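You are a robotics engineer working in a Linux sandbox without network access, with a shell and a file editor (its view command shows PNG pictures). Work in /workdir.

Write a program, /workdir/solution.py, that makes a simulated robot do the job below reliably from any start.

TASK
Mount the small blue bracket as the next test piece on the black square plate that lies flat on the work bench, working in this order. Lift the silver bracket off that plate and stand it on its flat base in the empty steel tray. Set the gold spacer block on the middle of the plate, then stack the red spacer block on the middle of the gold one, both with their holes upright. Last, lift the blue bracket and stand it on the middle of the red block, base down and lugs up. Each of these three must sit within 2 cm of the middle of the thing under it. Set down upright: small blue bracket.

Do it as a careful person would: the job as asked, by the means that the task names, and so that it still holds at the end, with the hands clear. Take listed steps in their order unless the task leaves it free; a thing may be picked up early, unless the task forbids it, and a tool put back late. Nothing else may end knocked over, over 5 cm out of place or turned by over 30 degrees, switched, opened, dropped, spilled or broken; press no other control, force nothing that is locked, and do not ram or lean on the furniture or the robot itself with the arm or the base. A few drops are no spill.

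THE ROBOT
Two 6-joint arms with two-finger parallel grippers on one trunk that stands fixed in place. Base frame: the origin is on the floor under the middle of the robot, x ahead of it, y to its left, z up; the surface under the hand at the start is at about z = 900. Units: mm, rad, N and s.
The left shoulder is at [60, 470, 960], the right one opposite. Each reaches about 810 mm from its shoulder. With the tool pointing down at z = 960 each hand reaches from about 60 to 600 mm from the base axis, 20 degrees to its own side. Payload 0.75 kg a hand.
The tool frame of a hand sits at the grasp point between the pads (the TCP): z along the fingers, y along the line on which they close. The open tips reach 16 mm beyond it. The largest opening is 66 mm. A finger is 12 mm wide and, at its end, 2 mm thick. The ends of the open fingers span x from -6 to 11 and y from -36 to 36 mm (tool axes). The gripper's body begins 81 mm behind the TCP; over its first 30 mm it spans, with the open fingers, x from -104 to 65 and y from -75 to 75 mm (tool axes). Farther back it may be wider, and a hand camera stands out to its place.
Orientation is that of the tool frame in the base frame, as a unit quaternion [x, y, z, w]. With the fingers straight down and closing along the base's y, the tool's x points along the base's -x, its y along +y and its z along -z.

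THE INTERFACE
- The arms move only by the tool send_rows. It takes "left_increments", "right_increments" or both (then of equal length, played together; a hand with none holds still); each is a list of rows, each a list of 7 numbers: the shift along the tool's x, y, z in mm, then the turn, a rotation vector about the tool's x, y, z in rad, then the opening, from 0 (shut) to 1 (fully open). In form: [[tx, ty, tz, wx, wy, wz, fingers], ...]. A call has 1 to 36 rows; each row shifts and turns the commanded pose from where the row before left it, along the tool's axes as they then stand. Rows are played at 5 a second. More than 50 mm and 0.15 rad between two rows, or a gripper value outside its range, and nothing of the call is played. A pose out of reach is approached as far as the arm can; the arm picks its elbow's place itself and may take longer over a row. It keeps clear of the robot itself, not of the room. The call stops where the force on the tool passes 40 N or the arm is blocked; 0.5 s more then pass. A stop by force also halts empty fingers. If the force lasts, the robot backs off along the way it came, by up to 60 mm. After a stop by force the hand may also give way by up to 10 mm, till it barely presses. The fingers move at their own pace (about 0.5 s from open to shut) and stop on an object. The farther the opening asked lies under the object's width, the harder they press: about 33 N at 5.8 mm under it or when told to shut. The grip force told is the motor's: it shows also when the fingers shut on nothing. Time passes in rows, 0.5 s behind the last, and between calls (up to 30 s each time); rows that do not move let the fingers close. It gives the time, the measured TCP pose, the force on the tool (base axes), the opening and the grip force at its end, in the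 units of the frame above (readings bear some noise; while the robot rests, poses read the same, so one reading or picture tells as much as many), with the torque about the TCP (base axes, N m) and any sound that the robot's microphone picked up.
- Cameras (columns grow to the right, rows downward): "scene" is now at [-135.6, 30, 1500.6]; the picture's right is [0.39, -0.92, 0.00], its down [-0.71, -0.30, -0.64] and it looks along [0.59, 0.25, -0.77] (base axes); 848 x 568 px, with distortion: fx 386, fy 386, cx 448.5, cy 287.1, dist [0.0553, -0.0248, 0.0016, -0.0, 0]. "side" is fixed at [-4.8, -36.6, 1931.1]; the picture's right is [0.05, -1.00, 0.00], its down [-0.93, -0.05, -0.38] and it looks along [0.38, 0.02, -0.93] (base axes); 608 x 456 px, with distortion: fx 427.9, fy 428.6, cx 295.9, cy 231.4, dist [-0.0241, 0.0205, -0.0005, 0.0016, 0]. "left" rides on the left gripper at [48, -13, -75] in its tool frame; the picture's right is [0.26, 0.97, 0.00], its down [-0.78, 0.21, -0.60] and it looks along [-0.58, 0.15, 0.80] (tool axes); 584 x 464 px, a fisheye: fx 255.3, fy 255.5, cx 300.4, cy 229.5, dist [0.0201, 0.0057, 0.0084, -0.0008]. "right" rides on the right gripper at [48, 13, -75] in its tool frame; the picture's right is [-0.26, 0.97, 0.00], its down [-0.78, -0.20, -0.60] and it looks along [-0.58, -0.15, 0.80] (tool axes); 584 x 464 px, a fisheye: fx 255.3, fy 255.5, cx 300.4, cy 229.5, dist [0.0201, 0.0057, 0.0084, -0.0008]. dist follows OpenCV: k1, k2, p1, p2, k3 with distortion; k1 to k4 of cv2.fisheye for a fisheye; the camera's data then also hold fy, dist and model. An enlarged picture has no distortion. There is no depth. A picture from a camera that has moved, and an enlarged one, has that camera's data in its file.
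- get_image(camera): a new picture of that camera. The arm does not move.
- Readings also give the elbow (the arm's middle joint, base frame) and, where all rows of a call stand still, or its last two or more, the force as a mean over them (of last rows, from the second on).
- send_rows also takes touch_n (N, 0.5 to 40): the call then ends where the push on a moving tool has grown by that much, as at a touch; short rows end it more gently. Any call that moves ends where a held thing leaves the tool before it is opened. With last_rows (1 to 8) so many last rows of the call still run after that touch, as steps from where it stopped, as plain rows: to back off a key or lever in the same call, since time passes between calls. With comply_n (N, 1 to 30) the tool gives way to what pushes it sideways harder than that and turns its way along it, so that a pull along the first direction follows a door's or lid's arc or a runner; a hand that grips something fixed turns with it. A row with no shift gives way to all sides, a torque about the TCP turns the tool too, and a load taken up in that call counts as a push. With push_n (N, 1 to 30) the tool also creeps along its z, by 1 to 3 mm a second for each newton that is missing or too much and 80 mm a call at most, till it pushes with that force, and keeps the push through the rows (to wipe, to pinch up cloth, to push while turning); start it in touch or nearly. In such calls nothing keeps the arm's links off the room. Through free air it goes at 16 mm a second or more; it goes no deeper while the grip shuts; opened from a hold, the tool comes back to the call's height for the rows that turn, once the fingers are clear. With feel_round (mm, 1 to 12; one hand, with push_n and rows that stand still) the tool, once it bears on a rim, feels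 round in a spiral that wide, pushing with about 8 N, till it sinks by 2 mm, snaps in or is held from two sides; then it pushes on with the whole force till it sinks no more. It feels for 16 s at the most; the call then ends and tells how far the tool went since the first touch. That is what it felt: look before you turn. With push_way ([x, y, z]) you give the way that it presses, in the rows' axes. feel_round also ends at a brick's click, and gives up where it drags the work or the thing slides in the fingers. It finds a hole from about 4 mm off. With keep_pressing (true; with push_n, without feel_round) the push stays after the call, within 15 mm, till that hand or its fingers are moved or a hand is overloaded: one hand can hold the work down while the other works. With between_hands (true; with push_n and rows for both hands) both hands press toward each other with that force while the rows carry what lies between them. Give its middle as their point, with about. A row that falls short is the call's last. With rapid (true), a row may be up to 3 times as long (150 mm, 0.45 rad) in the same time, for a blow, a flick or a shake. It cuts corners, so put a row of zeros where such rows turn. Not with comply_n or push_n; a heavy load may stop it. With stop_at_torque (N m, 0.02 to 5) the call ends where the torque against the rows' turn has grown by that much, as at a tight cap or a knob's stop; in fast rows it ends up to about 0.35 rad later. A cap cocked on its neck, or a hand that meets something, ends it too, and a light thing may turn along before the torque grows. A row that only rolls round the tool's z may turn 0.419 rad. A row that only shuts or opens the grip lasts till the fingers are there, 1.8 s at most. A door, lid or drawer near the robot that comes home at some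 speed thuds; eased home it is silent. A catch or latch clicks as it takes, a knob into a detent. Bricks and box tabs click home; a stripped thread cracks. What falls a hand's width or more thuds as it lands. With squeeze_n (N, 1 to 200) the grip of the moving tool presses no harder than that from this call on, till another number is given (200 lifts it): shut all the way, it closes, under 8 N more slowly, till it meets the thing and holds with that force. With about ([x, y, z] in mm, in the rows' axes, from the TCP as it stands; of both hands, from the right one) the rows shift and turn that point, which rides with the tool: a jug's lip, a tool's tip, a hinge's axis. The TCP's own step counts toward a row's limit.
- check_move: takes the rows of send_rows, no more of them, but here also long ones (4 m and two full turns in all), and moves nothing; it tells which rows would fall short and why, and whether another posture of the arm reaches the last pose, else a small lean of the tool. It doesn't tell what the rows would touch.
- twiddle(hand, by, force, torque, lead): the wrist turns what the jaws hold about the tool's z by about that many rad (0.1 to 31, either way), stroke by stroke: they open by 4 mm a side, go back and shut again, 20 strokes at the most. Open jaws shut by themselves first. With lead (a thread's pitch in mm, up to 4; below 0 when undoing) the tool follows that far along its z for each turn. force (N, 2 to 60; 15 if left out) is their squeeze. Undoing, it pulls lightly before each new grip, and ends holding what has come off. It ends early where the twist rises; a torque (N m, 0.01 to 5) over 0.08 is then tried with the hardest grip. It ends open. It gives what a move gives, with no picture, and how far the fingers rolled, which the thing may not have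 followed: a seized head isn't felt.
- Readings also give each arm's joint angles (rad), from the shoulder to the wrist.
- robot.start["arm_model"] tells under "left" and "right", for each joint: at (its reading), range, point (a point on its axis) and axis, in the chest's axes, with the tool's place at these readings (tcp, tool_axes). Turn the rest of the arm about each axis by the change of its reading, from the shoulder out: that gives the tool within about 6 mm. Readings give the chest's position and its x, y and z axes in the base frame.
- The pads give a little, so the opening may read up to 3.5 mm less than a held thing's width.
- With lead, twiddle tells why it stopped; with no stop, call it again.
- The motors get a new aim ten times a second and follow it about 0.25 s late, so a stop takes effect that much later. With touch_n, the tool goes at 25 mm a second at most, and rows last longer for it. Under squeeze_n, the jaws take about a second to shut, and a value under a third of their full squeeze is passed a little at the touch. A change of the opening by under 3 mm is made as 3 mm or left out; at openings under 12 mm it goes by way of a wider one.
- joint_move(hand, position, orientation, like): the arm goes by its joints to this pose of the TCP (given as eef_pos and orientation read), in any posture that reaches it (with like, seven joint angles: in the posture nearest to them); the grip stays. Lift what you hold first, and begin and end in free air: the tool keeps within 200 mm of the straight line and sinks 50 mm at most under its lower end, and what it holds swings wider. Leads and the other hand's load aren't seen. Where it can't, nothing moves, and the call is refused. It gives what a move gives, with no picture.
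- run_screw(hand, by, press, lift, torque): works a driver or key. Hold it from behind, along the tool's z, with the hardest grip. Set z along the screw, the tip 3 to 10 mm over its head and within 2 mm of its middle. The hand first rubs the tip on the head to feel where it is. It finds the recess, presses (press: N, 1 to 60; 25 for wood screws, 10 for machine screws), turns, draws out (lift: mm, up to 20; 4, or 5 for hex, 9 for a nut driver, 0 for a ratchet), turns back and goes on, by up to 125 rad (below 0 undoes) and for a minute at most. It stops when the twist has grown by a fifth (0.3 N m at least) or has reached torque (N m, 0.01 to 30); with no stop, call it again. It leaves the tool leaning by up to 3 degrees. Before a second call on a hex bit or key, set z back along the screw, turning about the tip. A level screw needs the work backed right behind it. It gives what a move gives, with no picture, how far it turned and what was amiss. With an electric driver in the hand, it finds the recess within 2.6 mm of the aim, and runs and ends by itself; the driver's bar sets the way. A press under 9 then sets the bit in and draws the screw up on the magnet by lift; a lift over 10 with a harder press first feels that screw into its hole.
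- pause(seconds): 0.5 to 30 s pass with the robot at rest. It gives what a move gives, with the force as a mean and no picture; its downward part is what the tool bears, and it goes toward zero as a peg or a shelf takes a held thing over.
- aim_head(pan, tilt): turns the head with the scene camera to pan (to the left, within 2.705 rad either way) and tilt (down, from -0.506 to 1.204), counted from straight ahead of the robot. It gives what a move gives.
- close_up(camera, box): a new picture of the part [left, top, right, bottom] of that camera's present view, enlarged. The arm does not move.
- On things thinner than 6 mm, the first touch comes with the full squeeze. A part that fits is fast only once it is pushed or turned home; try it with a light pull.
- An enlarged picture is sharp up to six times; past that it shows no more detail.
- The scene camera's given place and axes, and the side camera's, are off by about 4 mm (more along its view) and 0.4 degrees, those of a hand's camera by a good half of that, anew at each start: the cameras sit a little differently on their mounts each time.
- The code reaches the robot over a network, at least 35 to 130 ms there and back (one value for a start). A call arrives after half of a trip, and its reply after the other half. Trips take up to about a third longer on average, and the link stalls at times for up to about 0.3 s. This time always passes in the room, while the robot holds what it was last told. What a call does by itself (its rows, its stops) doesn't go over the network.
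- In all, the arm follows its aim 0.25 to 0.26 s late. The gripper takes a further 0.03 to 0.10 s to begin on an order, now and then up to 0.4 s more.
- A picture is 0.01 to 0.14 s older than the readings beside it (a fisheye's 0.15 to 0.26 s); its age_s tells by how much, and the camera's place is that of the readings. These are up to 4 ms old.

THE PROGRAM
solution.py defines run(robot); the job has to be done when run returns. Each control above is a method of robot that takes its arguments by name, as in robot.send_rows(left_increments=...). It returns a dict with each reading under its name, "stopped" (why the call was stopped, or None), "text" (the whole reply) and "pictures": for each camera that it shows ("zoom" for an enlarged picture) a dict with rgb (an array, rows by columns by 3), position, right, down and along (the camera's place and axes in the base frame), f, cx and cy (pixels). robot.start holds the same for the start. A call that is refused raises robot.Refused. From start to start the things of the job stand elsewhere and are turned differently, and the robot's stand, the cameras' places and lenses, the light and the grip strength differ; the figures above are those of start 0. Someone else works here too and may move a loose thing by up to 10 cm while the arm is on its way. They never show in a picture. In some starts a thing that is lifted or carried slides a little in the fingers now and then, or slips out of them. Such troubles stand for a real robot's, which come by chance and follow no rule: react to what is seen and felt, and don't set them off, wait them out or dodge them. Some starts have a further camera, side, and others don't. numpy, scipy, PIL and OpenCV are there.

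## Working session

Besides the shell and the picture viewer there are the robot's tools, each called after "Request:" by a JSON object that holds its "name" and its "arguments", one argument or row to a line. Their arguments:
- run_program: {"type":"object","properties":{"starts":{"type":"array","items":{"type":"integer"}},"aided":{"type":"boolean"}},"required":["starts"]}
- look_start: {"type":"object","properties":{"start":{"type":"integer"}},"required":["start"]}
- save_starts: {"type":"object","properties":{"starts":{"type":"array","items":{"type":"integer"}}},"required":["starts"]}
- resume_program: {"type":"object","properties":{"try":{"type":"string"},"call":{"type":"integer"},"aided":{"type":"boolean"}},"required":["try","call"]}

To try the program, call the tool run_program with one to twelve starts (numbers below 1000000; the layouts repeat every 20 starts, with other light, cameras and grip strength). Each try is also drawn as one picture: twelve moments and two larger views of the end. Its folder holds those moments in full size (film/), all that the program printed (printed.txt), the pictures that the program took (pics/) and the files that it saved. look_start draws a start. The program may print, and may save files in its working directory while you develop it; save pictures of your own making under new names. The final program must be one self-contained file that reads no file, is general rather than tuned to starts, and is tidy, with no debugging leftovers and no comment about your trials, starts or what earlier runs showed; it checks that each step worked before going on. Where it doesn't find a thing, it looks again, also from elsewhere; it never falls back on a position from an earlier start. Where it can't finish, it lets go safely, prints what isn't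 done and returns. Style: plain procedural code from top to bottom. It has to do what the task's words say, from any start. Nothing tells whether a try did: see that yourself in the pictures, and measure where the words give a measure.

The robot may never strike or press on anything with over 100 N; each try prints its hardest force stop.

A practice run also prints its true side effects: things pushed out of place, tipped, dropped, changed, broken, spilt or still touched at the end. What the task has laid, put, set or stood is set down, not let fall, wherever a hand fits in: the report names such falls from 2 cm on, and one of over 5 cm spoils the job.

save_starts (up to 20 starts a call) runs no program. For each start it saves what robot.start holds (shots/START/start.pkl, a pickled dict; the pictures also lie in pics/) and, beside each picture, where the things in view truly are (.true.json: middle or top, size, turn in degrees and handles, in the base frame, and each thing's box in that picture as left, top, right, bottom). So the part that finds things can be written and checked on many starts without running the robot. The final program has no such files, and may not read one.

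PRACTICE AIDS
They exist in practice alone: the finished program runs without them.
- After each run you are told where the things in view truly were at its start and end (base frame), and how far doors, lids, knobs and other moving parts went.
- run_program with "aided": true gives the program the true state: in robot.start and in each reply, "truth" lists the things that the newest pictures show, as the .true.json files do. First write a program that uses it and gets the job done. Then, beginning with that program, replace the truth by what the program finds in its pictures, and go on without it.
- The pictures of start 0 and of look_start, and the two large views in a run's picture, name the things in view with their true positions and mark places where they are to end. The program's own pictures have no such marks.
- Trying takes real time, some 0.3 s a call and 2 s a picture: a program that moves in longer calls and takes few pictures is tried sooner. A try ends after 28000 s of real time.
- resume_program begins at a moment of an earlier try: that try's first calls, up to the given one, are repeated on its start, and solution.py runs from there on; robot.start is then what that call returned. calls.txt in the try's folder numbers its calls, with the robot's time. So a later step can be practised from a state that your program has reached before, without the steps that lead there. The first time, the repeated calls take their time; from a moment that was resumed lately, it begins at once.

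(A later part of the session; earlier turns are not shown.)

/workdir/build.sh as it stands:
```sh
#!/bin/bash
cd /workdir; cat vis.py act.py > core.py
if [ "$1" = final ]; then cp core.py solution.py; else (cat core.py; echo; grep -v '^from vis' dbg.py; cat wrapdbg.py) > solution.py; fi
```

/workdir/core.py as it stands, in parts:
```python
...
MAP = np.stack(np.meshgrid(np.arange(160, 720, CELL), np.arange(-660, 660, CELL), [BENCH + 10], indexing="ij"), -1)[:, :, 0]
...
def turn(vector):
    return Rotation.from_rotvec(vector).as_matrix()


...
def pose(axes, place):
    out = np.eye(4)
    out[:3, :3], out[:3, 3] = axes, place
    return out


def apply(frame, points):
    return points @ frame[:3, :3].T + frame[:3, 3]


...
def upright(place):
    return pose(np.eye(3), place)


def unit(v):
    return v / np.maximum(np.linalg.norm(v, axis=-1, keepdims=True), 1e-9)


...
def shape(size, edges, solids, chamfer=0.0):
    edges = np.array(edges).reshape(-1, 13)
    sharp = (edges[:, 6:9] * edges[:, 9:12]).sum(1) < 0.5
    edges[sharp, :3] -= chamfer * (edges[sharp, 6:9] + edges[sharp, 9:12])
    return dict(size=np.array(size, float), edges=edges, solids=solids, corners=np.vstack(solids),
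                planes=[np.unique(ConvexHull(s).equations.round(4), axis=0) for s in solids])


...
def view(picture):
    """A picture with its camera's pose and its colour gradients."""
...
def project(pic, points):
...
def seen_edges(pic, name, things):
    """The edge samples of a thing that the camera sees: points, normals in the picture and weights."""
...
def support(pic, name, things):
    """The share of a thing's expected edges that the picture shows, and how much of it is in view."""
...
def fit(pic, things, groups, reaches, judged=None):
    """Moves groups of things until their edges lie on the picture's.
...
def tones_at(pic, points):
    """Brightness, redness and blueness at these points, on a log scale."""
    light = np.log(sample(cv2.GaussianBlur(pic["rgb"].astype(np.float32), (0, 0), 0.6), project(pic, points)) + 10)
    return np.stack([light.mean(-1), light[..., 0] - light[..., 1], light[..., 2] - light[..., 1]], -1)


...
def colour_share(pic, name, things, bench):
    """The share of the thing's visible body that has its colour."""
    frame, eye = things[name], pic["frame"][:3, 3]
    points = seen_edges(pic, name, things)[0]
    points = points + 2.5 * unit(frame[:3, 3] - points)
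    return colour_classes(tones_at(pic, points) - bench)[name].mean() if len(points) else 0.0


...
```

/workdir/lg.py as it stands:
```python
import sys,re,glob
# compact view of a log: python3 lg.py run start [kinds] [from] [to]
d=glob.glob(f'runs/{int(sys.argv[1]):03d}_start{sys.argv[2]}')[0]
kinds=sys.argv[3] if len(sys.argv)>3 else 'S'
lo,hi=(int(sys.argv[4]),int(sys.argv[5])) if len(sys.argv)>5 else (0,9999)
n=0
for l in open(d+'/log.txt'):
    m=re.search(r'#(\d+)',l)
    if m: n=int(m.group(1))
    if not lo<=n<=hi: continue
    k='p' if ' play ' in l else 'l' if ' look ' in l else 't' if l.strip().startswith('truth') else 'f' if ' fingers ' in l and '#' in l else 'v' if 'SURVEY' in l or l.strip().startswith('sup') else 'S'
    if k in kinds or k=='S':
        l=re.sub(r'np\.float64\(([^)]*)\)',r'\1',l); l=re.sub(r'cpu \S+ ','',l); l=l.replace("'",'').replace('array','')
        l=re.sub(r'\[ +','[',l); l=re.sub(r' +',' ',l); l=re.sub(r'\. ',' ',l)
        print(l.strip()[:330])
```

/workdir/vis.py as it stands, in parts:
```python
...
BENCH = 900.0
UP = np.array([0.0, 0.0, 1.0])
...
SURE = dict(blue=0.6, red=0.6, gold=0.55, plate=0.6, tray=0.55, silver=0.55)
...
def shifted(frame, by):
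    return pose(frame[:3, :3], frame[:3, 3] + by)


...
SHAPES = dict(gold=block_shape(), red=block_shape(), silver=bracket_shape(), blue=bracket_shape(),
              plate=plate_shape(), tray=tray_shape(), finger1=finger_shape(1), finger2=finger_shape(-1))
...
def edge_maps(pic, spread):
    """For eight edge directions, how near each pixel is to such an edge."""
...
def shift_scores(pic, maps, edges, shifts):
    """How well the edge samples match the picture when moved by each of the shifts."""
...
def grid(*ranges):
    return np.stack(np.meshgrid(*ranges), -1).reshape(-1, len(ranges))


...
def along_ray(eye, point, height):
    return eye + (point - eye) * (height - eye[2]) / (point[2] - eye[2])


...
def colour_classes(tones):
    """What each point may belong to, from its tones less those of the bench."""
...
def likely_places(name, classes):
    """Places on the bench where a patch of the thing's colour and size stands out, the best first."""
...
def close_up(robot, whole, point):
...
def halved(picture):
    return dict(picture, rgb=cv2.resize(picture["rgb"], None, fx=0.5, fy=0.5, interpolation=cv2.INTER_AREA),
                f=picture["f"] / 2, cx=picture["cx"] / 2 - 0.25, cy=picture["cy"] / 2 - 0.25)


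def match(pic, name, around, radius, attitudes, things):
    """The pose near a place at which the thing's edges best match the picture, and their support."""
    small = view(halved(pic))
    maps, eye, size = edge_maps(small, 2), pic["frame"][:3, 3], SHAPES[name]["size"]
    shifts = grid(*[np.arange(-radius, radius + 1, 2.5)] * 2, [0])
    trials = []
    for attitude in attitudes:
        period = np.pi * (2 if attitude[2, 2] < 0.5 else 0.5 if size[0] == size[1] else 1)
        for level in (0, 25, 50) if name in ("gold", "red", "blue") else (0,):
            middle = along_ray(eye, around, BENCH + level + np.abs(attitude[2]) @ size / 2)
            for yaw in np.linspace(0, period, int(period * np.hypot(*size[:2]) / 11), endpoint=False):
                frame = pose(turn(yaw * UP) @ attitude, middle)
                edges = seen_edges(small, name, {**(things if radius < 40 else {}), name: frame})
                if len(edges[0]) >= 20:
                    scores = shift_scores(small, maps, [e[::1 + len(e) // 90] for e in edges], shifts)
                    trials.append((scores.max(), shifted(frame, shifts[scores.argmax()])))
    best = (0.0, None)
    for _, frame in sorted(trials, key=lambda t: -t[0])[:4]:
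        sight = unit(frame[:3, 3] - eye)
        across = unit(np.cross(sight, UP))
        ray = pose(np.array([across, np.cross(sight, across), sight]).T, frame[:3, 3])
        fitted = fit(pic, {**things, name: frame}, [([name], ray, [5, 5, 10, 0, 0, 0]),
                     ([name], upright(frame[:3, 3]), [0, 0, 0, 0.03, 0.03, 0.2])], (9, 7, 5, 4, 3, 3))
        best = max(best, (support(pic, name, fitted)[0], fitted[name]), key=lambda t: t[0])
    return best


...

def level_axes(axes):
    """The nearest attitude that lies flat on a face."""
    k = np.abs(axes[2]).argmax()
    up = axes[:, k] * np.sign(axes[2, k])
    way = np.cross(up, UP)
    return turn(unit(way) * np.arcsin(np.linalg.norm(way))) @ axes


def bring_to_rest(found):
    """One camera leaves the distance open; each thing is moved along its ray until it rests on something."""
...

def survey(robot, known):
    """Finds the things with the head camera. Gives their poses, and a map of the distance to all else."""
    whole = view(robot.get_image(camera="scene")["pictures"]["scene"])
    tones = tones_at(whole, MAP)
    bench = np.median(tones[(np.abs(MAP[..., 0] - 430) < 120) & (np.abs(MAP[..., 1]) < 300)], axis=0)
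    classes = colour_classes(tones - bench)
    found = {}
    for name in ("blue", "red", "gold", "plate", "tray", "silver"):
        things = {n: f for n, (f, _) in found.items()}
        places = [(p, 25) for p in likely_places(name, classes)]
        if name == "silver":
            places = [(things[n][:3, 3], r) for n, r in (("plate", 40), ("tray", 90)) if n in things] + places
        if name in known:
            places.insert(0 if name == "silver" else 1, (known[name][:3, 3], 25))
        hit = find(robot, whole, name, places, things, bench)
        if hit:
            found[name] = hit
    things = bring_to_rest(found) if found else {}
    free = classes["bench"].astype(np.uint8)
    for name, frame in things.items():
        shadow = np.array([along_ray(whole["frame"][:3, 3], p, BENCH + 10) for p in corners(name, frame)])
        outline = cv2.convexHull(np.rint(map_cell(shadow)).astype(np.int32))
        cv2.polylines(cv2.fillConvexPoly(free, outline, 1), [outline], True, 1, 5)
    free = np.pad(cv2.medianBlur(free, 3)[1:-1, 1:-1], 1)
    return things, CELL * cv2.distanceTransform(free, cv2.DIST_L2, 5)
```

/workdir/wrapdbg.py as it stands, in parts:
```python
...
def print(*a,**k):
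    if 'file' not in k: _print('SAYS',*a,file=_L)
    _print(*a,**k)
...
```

View /workdir/v/a.png

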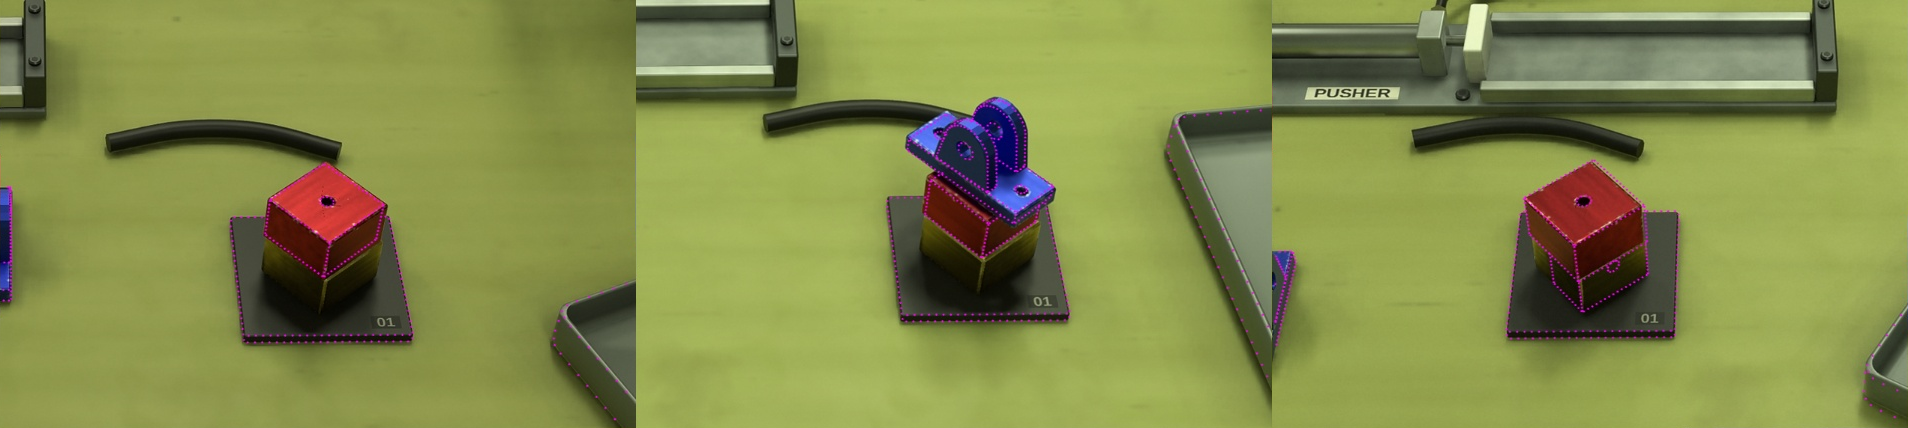

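```bash
cd /workdir && python3 lg.py 7 1 vlt 50 125 | grep -v '^truth' | cut -c1-250 | head -30; cat runs/007_start6/pics/006_zoom.json; head -14 runs/007_start6/calls.txt | cut -c1-150
```

```text
#50 look [gold] -> [0.81, 73.85] err [1.5 6.9 3 ] [-4.9 -1.6 4.3] {go: 0.81/74, pl: 0.84/63, tr: 0.63/40, si: 0.61/176} d [-0 0.1 -0 ]
#52 look [gold] -> [0.75, 72.66] err [1.1 6.7 3.1] [-4.9 -1.6 4.5] {go: 0.75/73, pl: 0.83/59, tr: 0.58/32, si: 0.62/170} d [0 0 0.]
#54 look [gold] -> [0.82, 69.25] err [0.6 6.5 2.7] [-4.6 -1.7 5.1] {go: 0.82/69, pl: 0.85/56, tr: 0.46/20, si: 0.66/150} d [-0.1 0.1 0 ]
#56 look [gold] -> [0.78, 66.77] err [0.4 6.7 2.9] [-4.6 -1.6 5.4] {go: 0.78/67, pl: 0.84/53, tr: 0.50/16, si: 0.63/90} d [-0 -0 0.]
#61 look [plate] -> [0.9, 53.49] err [-3.9 6 0.8] [-4.6 -1.7 4.1] {go: 0.71/59, pl: 0.90/53} d [-0 0 0.] grip [1.2 -2.6 9 ] up 8.9 -0.0 bottom 936.9
#63 look [plate] -> [0.87, 49.58] err [-4 6.4 0.8] [-4.6 -1.7 4.1] {go: 0.72/59, pl: 0.87/50} d [0 0 -0.] grip [1 -3.4 8.9] up 8.2 -0.0 bottom 921.0
#65 look [plate] -> [0.87, 52.14] err [-3.8 6.3 1.1] [-4.6 -1.7 4.2] {go: 0.74/59, pl: 0.87/52} d [-0 -0 -0.] grip [1.3 -3.4 9.4] up 8.0 -0.0 bottom 910.4
sup {blue: 0.71, red: 0.82, gold: 0.72, plate: 0.92, tray: 0.58, silver: 0.65} dz {blue: -2, red: 0, gold: -4, plate: -2, tray: -5, silver: -3}
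#80 t72 SURVEY {blue: ([452, 141, 919], 0, 0), red: ([370, 26, 912], 70, 0), gold: ([420, -123, 917], 40, 0), plate: ([418, -125, 903], 89, 0), tray: ([312, -345, 911], 147, 0), silver: ([314, -343, 923], 30, 0)}
PLAN red->gold {hand: right, width: 40.0, opening: 66.0, cost: 0.9, under: gold, spot: ([419.7, -122.5, 930 ]), heading: 0.7} pick [369.6 26.2 923.8 70.8 20 -0 ]
#82 look [red] -> [0.83, 74.62] err [-4.2 6.4 -1.3] [-4.6 -1.6 2.9] {bl: 0.68/177, re: 0.83/75, go: 0.86/25, pl: 0.85/27} d [-0 -0 0.]
#84 look [red] -> [0.83, 72.88] err [-4.3 6.7 -0.9] [-4.6 -1.5 3 ] {bl: 0.70/173, re: 0.83/73, pl: 0.73/26} d [-0 -0 0.]
#86 look [red] -> [0.84, 71.3] err [-4.6 7 -1 ] [-4.6 -1.4 3.2] {bl: 0.70/171, re: 0.84/71, pl: 0.66/21} d [-0.1 -0 0 ]
#89 look [red] -> [0.82, 67.52] err [-4.7 7.2 -1 ] [-4.6 -1.3 3.4] {bl: 0.70/168, re: 0.82/68} d [-0.1 -0.1 0 ]
#92 look [red] -> [0.83, 64.18] err [-5.2 7.9 -1.3] [-4.6 -1.2 3.5] {bl: 0.70/164, re: 0.83/64} d [-0 -0 0.]
#97 look [gold, plate] -> [0.84, 115.87] err [-3.7 8.3 2 ] [-5.2 -1.7 4 ] {re: 0.75/57, go: 0.75/55, pl: 0.92/61} d [0.2 0.1 0 ] grip [3.9 -2.4 8.1] up 19.7 -0.1 bottom 963.1
#99 look [gold, plate] -> [0.85, 102.93] err [-3.5 8.3 2.7] [-5.2 -1.7 4 ] {re: 0.78/57, go: 0.76/41, pl: 0.91/62} d [0.1 0.2 0 ] grip [3.8 -3 7.9] up 19.6 -0.2 bottom 948.4
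#102 look [gold, plate] -> [0.89, 81.72] err [-4.8 9 1.6] [-5.1 -1.7 4.1] {re: 0.75/56, go: 0.80/22, pl: 0.93/60} d [0.1 0.2 -0 ] grip [3 -3.1 7.7] up 19.6 -0.2 bottom 935.4
sup {blue: 0.71, red: 0.81, gold: 0.63, plate: 0.92, tray: 0.6, silver: 0.66} dz {blue: -1, red: -2, gold: -5, plate: -3, tray: -5, silver: -3}
#117 t108 SURVEY {blue: ([452, 141, 919], 0, 0), red: ([421, -121, 943], 40, 0), gold: ([421, -122, 918], 38, 0), plate: ([418, -125, 903], 0, 0), tray: ([312, -345, 911], 147, 0), silver: ([314, -343, 923], 30, 0)}
PLAN blue->red {hand: left, width: 28.0, opening: 54.0, cost: 7.1, under: None, spot: ([304., 12., 900.]), heading: -1.6} pick [453.4 141 926.7 -0.1 10 -0 ]
#119 look [blue] -> [0.7, 142.29] err [-0.1 -7.3 3.6] [-1 0.3 1.5] {bl: 0.70/142, pl: 0.95/22} d [0 0.1 -0 ]
#121 look [blue] -> [0.73, 142.0] err [-0.4 -6.8 3.7] [-1 0.3 1.6] {bl: 0.73/142} d [0 -0 0.]
#123 look [blue] -> [0.76, 140.53] err [-1 -6.5 2.9] [-1 0.4 1.7] {bl: 0.76/141} d [-0 -0 -0.]
#125 look [blue] -> [0.76, 130.69] err [-1.2 -5.8 2.1] [-1 0.3 1.7] {bl: 0.76/131} d [-0 -0 -0.]
{"position": [-128.1, -0.0, 1502.8], "right": [-0.0002, -1.0, 0.0], "down": [-0.7524, 0.0002, -0.6588], "along": [0.6588, -0.0002, -0.7524], "f": 2108.4, "cx": 1078.4, "cy": 283.8, "age_s": 0.055}1 1.2 s aim_head
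2 3.6 s send_rows
3 7.3 s send_rows
4 7.5 s get_image
5 7.8 s close_up
6 8.1 s close_up
7 8.4 s close_up
8 8.7 s close_up
9 8.9 s close_up
10 9.3 s close_up
11 13.8 s send_rows
12 13.9 s get_image
13 15.4 s send_rows
14 15.5 s get_image
```

```bash
cd /workdir && cat > replay.py <<'E'
"""offline replay of the surveys of a run folder"""
import json,glob,re,os,ast,cv2,numpy as np
def load(f):
    d=json.load(open(f[:-4]+'.json')); d['rgb']=cv2.imread(f)[...,::-1].copy(); return d
def surveys(folder):
    fs=sorted(f for f in glob.glob(folder+'/pics/*.png') if ('scene' in f or 'zoom' in f) and '/000_' not in f)
    out=[]
    for f in fs:
        if 'scene' in f: out.append([f])
        else: out[-1].append(f)
    return out
class Fake:
    def __init__(s,files,V):
        s.whole=load(files[0]); s.z=[load(f) for f in files[1:]]; s.V=V; s.n=0
    def get_image(s,camera): return dict(pictures=dict(scene=s.whole))
    def close_up_at(s,point):
        s.n+=1
        best=None
        for z in s.z:
            fr=s.V.pose(np.array([z['right'],z['down'],z['along']]).T,z['position'])
            uv=s.V.project(dict(z,frame=fr),point); d=np.abs(uv-np.array(z['rgb'].shape[1::-1])/2).max()
            if best is None or d<best[0]: best=(d,z)
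        if best[0]<140: return best[1]
        # synthesise from the whole picture
        z=dict(best[1]); w=s.whole; fr=s.V.pose(np.array([w['right'],w['down'],w['along']]).T,w['position'])
        q=(point-fr[:3,3])@fr[:3,:3]; z['cx']=424-z['f']*q[0]/q[2]; z['cy']=284-z['f']*q[1]/q[2]
        u,v=np.meshgrid(np.arange(848),np.arange(568)); rays=np.stack([(u-z['cx'])/z['f'],(v-z['cy'])/z['f'],np.ones(u.shape)],-1)*800
        uv=s.V.project(dict(w,frame=fr),s.V.apply(fr,rays)).astype(np.float32)
        z['rgb']=cv2.remap(w['rgb'],uv,None,cv2.INTER_CUBIC); return z
E
python3 - <<'E'
import sys; sys.path.insert(0,'/workdir')
import core as V, replay, numpy as np
np.set_printoptions(precision=2,suppress=True,linewidth=200)
for st,k,g,r in ((3,4,([434.5,-135.5,917.5],40),([434,-135,942.5],40)),(5,5,([435,-148,917.5],40),([436,-147,942.5],39)),(6,4,([419,81,917.5],40),([417,82,942.5],40)),(1,3,([421,-122,917.5],40),([421,-121,942.5],40))):
    F=replay.Fake(replay.surveys(f'runs/007_start{st}')[k],V)
    whole=V.view(F.whole); tones=V.tones_at(whole,V.MAP)
    bench=np.median(tones[(np.abs(V.MAP[...,0]-430)<120)&(np.abs(V.MAP[...,1])<300)],axis=0)
    th=dict(gold=V.pose(V.turn(np.radians(g[1])*V.UP),g[0]),red=V.pose(V.turn(np.radians(r[1])*V.UP),r[0]))
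    pic=V.view(F.close_up_at(th['gold'][:3,3]))
    for n in ('red','gold'): th=V.fit(pic,th,[([n],V.upright(th[n][:3,3]),[3,3,0,0,0,.1])],(9,7,5,4,3,3))
    print(st,th['gold'][:3,3],V.support(pic,'gold',th),V.colour_share(pic,'gold',th,bench))
    pts=V.seen_edges(pic,'gold',th)[0]; pts=pts+2.5*V.unit(th['gold'][:3,3]-pts)
    print(np.percentile(V.tones_at(pic,pts)-bench,[15,50,85],axis=0).T.tolist().__repr__()[:0],np.percentile(V.tones_at(pic,pts)-bench,[15,50,85],axis=0).T.ravel(),'bench',bench)
E
```

```text
3 [ 434.08 -135.35  917.5 ] (0.6801330295903434, 53.316714137660355) 0.8076923076923077
 [-1.97 -1.72 -1.24  0.15  0.17  0.67 -0.63 -0.21 -0.04] bench [ 4.99 -0.06 -0.64]
5 [ 435.35 -148.24  917.5 ] (0.584594772946765, 62.6238999466957) 0.8421052631578947
 [-1.98 -1.56 -0.9   0.13  0.16  0.55 -0.64 -0.25 -0.07] bench [ 5.11 -0.09 -0.65]
6 [418.88  81.21 917.5 ] (0.791908064978524, 51.26829482442219) 0.8309859154929577
 [-1.9  -1.56 -1.12  0.13  0.15  0.76 -0.64 -0.3  -0.09] bench [ 5.04 -0.08 -0.63]
1 [ 420.87 -122.44  917.5 ] (0.640290810685455, 62.60622062099948) 0.8105263157894737
 [-2.   -1.53 -0.89  0.13  0.17  0.72 -0.69 -0.25 -0.05] bench [ 5.17 -0.09 -0.63]
```

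```bash
cd /workdir && python3 - <<'E'
s=open('vis.py').read()
a=s.index('def match(pic'); b=s.index('def level_axes')
s=s[:a]+'''def matches(pic, name, around, radius, attitude, things):
    """Poses near a place at which the thing's edges match the picture."""
    small = view(halved(pic))
    maps, eye, size = edge_maps(small, 2), pic["frame"][:3, 3], SHAPES[name]["size"]
    shifts = grid(*[np.arange(-radius, radius + 1, 2.5)] * 2, [0])
    period = np.pi * (2 if attitude[2, 2] < 0.5 else 0.5 if size[0] == size[1] else 1)
    levels = (2, 28, 54) if name in ("gold", "red", "blue") and attitude[2, 2] > 0.5 else (0,)
    for level in levels:
        middle = along_ray(eye, around, BENCH + level + np.abs(attitude[2]) @ size / 2)
        trials = []
        for yaw in np.linspace(0, period, int(period * np.hypot(*size[:2]) / 11), endpoint=False):
            frame = pose(turn(yaw * UP) @ attitude, middle)
            edges = seen_edges(small, name, {**(things if radius < 40 else {}), name: frame})
            if len(edges[0]) >= 20:
                scores = shift_scores(small, maps, [e[::1 + len(e) // 90] for e in edges], shifts)
                trials.append((scores.max(), shifted(frame, shifts[scores.argmax()])))
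        for _, frame in sorted(trials, key=lambda t: -t[0])[:2 if len(levels) > 1 else 4]:
            sight = unit(frame[:3, 3] - eye)
            across = unit(np.cross(sight, UP))
            ray = pose(np.array([across, np.cross(sight, across), sight]).T, frame[:3, 3])
            groups = [([name], ray, [5, 5, 10, 0, 0, 0]), ([name], upright(frame[:3, 3]), [0, 0, 0, 0.03, 0.03, 0.2])]
            yield fit(pic, {**things, name: frame}, groups, (9, 7, 5, 4, 3, 3))[name]


def likeness(pic, name, things, bench):
    """The support of a thing's edges, or nothing where its body has another colour."""
    points = seen_edges(pic, name, things)[0]
    if len(points) < 8:
        return 0.0
    tones = tones_at(pic, points + 2.5 * unit(things[name][:3, 3] - points))
    return support(pic, name, things)[0] * (colour_classes(tones - bench)[name].mean() > 0.3)


def recognise(robot, whole, name, things, bench):
    """Looks closely at where the thing was last. Gives its pose and the picture if it is still there."""
    pic = view(close_up(robot, whole, things[name][:3, 3]))
    things = fit(pic, things, [([name], upright(things[name][:3, 3]), [3, 3, 0, 0, 0, 0.08])], (14, 10, 7, 5, 4, 3, 3))
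    return (things[name], pic) if likeness(pic, name, things, bench) > 0.85 * SURE[name] else None


def search(robot, whole, name, places, things, bench):
    """Looks closely at the places in turn. Gives the thing's pose and the picture that shows it, or None."""
    attitudes = [np.eye(3)] + [turn([np.pi / 2, 0, 0])] * (name not in ("plate", "tray"))
    best = (0.0, None, None)
    for around, radius in places:
        pic = view(close_up(robot, whole, around))
        for attitude in attitudes:
            for frame in matches(pic, name, around, radius, attitude, things):
                best = max(best, (likeness(pic, name, {**things, name: frame}, bench), frame, pic), key=lambda t: t[0])
            if best[0] > SURE[name]:
                return best[1:]
    return best[1:] if best[0] > 0.7 * SURE[name] else None


'''+s[b:]
a=s.index('    found = {}\n    for name in ("blue"'); b=s.index('    things = bring_to_rest(found) if found')
s=s[:a]+'''    found = {name: hit for name in known if (hit := recognise(robot, whole, name, known, bench))}
    for name in [n for n in SURE if n not in found and n != held]:
        things = {n: f for n, (f, _) in found.items()}
        places = [(p, 25) for p in likely_places(name, classes)]
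        if name == "silver":
            places = [(things[n][:3, 3], r) for n, r in (("plate", 40), ("tray", 90)) if n in things] + places
        if name == "gold" and "red" in things:
            places.insert(1, (things["red"][:3, 3] - 25 * UP, 15))
        if hit := search(robot, whole, name, places, things, bench):
            found[name] = hit
'''+s[b:]
s=s.replace("def survey(robot, known):","def survey(robot, known, held=None):")
open('vis.py','w').write(s)
E
./build.sh
cat > t_replay.py <<'E'
import sys,glob,re,time,numpy as np
import core as V, replay
def truths(folder):
    L=open(folder+'/log.txt').read().split('\n'); out=[]
    for i,l in enumerate(L):
        if 'SURVEY' in l: out.append(eval(L[i+1].strip()[6:]) if L[i+1].strip().startswith('truth') else None)
    return out
V.close_up=lambda robot,whole,p: robot.close_up_at(p)
for folder in sys.argv[1:]:
    T=truths(folder); known={}
    for k,(files,tr) in enumerate(zip(replay.surveys(folder),T)):
        res=[]
        for mode in ('search','again'):
            F=replay.Fake(files,V); t=time.process_time()
            th,_=V.survey(F,known if mode=='again' else {})
            known=th
            c=np.array([x[1] for x in tr]); off=th['plate'][:3,3]-[x[1] for x in tr if x[0].startswith('black')][0] if 'plate' in th else 0
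            err={n:int(np.linalg.norm(c+off-f[:3,3],axis=1).min()) for n,f in th.items()}
            bad={n:e for n,e in err.items() if e>4 and n not in('tray','silver') or e>8}; bad.update({n:None for n in V.SURE if n not in th})
            res.append(f"{mode} n{F.n} {time.process_time()-t:.1f}s {bad or 'ok'}")
        print(folder[5:],k,*res,flush=True)
E
python3 t_replay.py runs/007_start{1,3,5,6}
```

```text
007_start1 0 search n6 1.2s ok again n6 0.2s ok
007_start1 1 search n9 2.5s ok again n6 0.2s ok
007_start1 2 search n7 2.2s ok again n6 0.2s ok
007_start1 3 search n7 2.2s ok again n6 0.2s ok
007_start1 4 search n9 2.5s ok again n6 0.2s ok
007_start1 5 search n8 2.3s ok again n6 0.2s ok
007_start1 6 search n7 2.1s ok again n6 0.2s ok
007_start3 0 search n6 1.2s ok again n6 0.2s ok
007_start3 1 search n9 2.4s ok again n6 0.2s ok
007_start3 2 search n9 2.3s ok again n6 0.2s ok
007_start3 3 search n7 2.1s ok again n6 0.2s ok
007_start3 4 search n8 2.4s ok again n6 0.2s ok
007_start5 0 search n6 1.3s ok again n6 0.2s {'blue': 5}
007_start5 1 search n8 2.4s ok again n6 0.2s ok
007_start5 2 search n7 2.3s ok again n6 0.2s ok
007_start5 3 search n8 2.4s ok again n6 0.2s ok
007_start5 4 search n8 2.5s ok again n6 0.2s ok
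007_start5 5 search n7 2.2s ok again n6 0.2s ok
007_start6 0 search n6 1.2s ok again n6 0.2s ok
007_start6 1 search n10 4.8s {'silver': 34} again n11 3.9s {'silver': 34}
007_start6 2 search n7 2.1s ok again n6 0.2s ok
007_start6 3 search n7 2.1s ok again n6 0.2s ok
007_start6 4 search n8 2.4s ok again n6 0.2s ok
```

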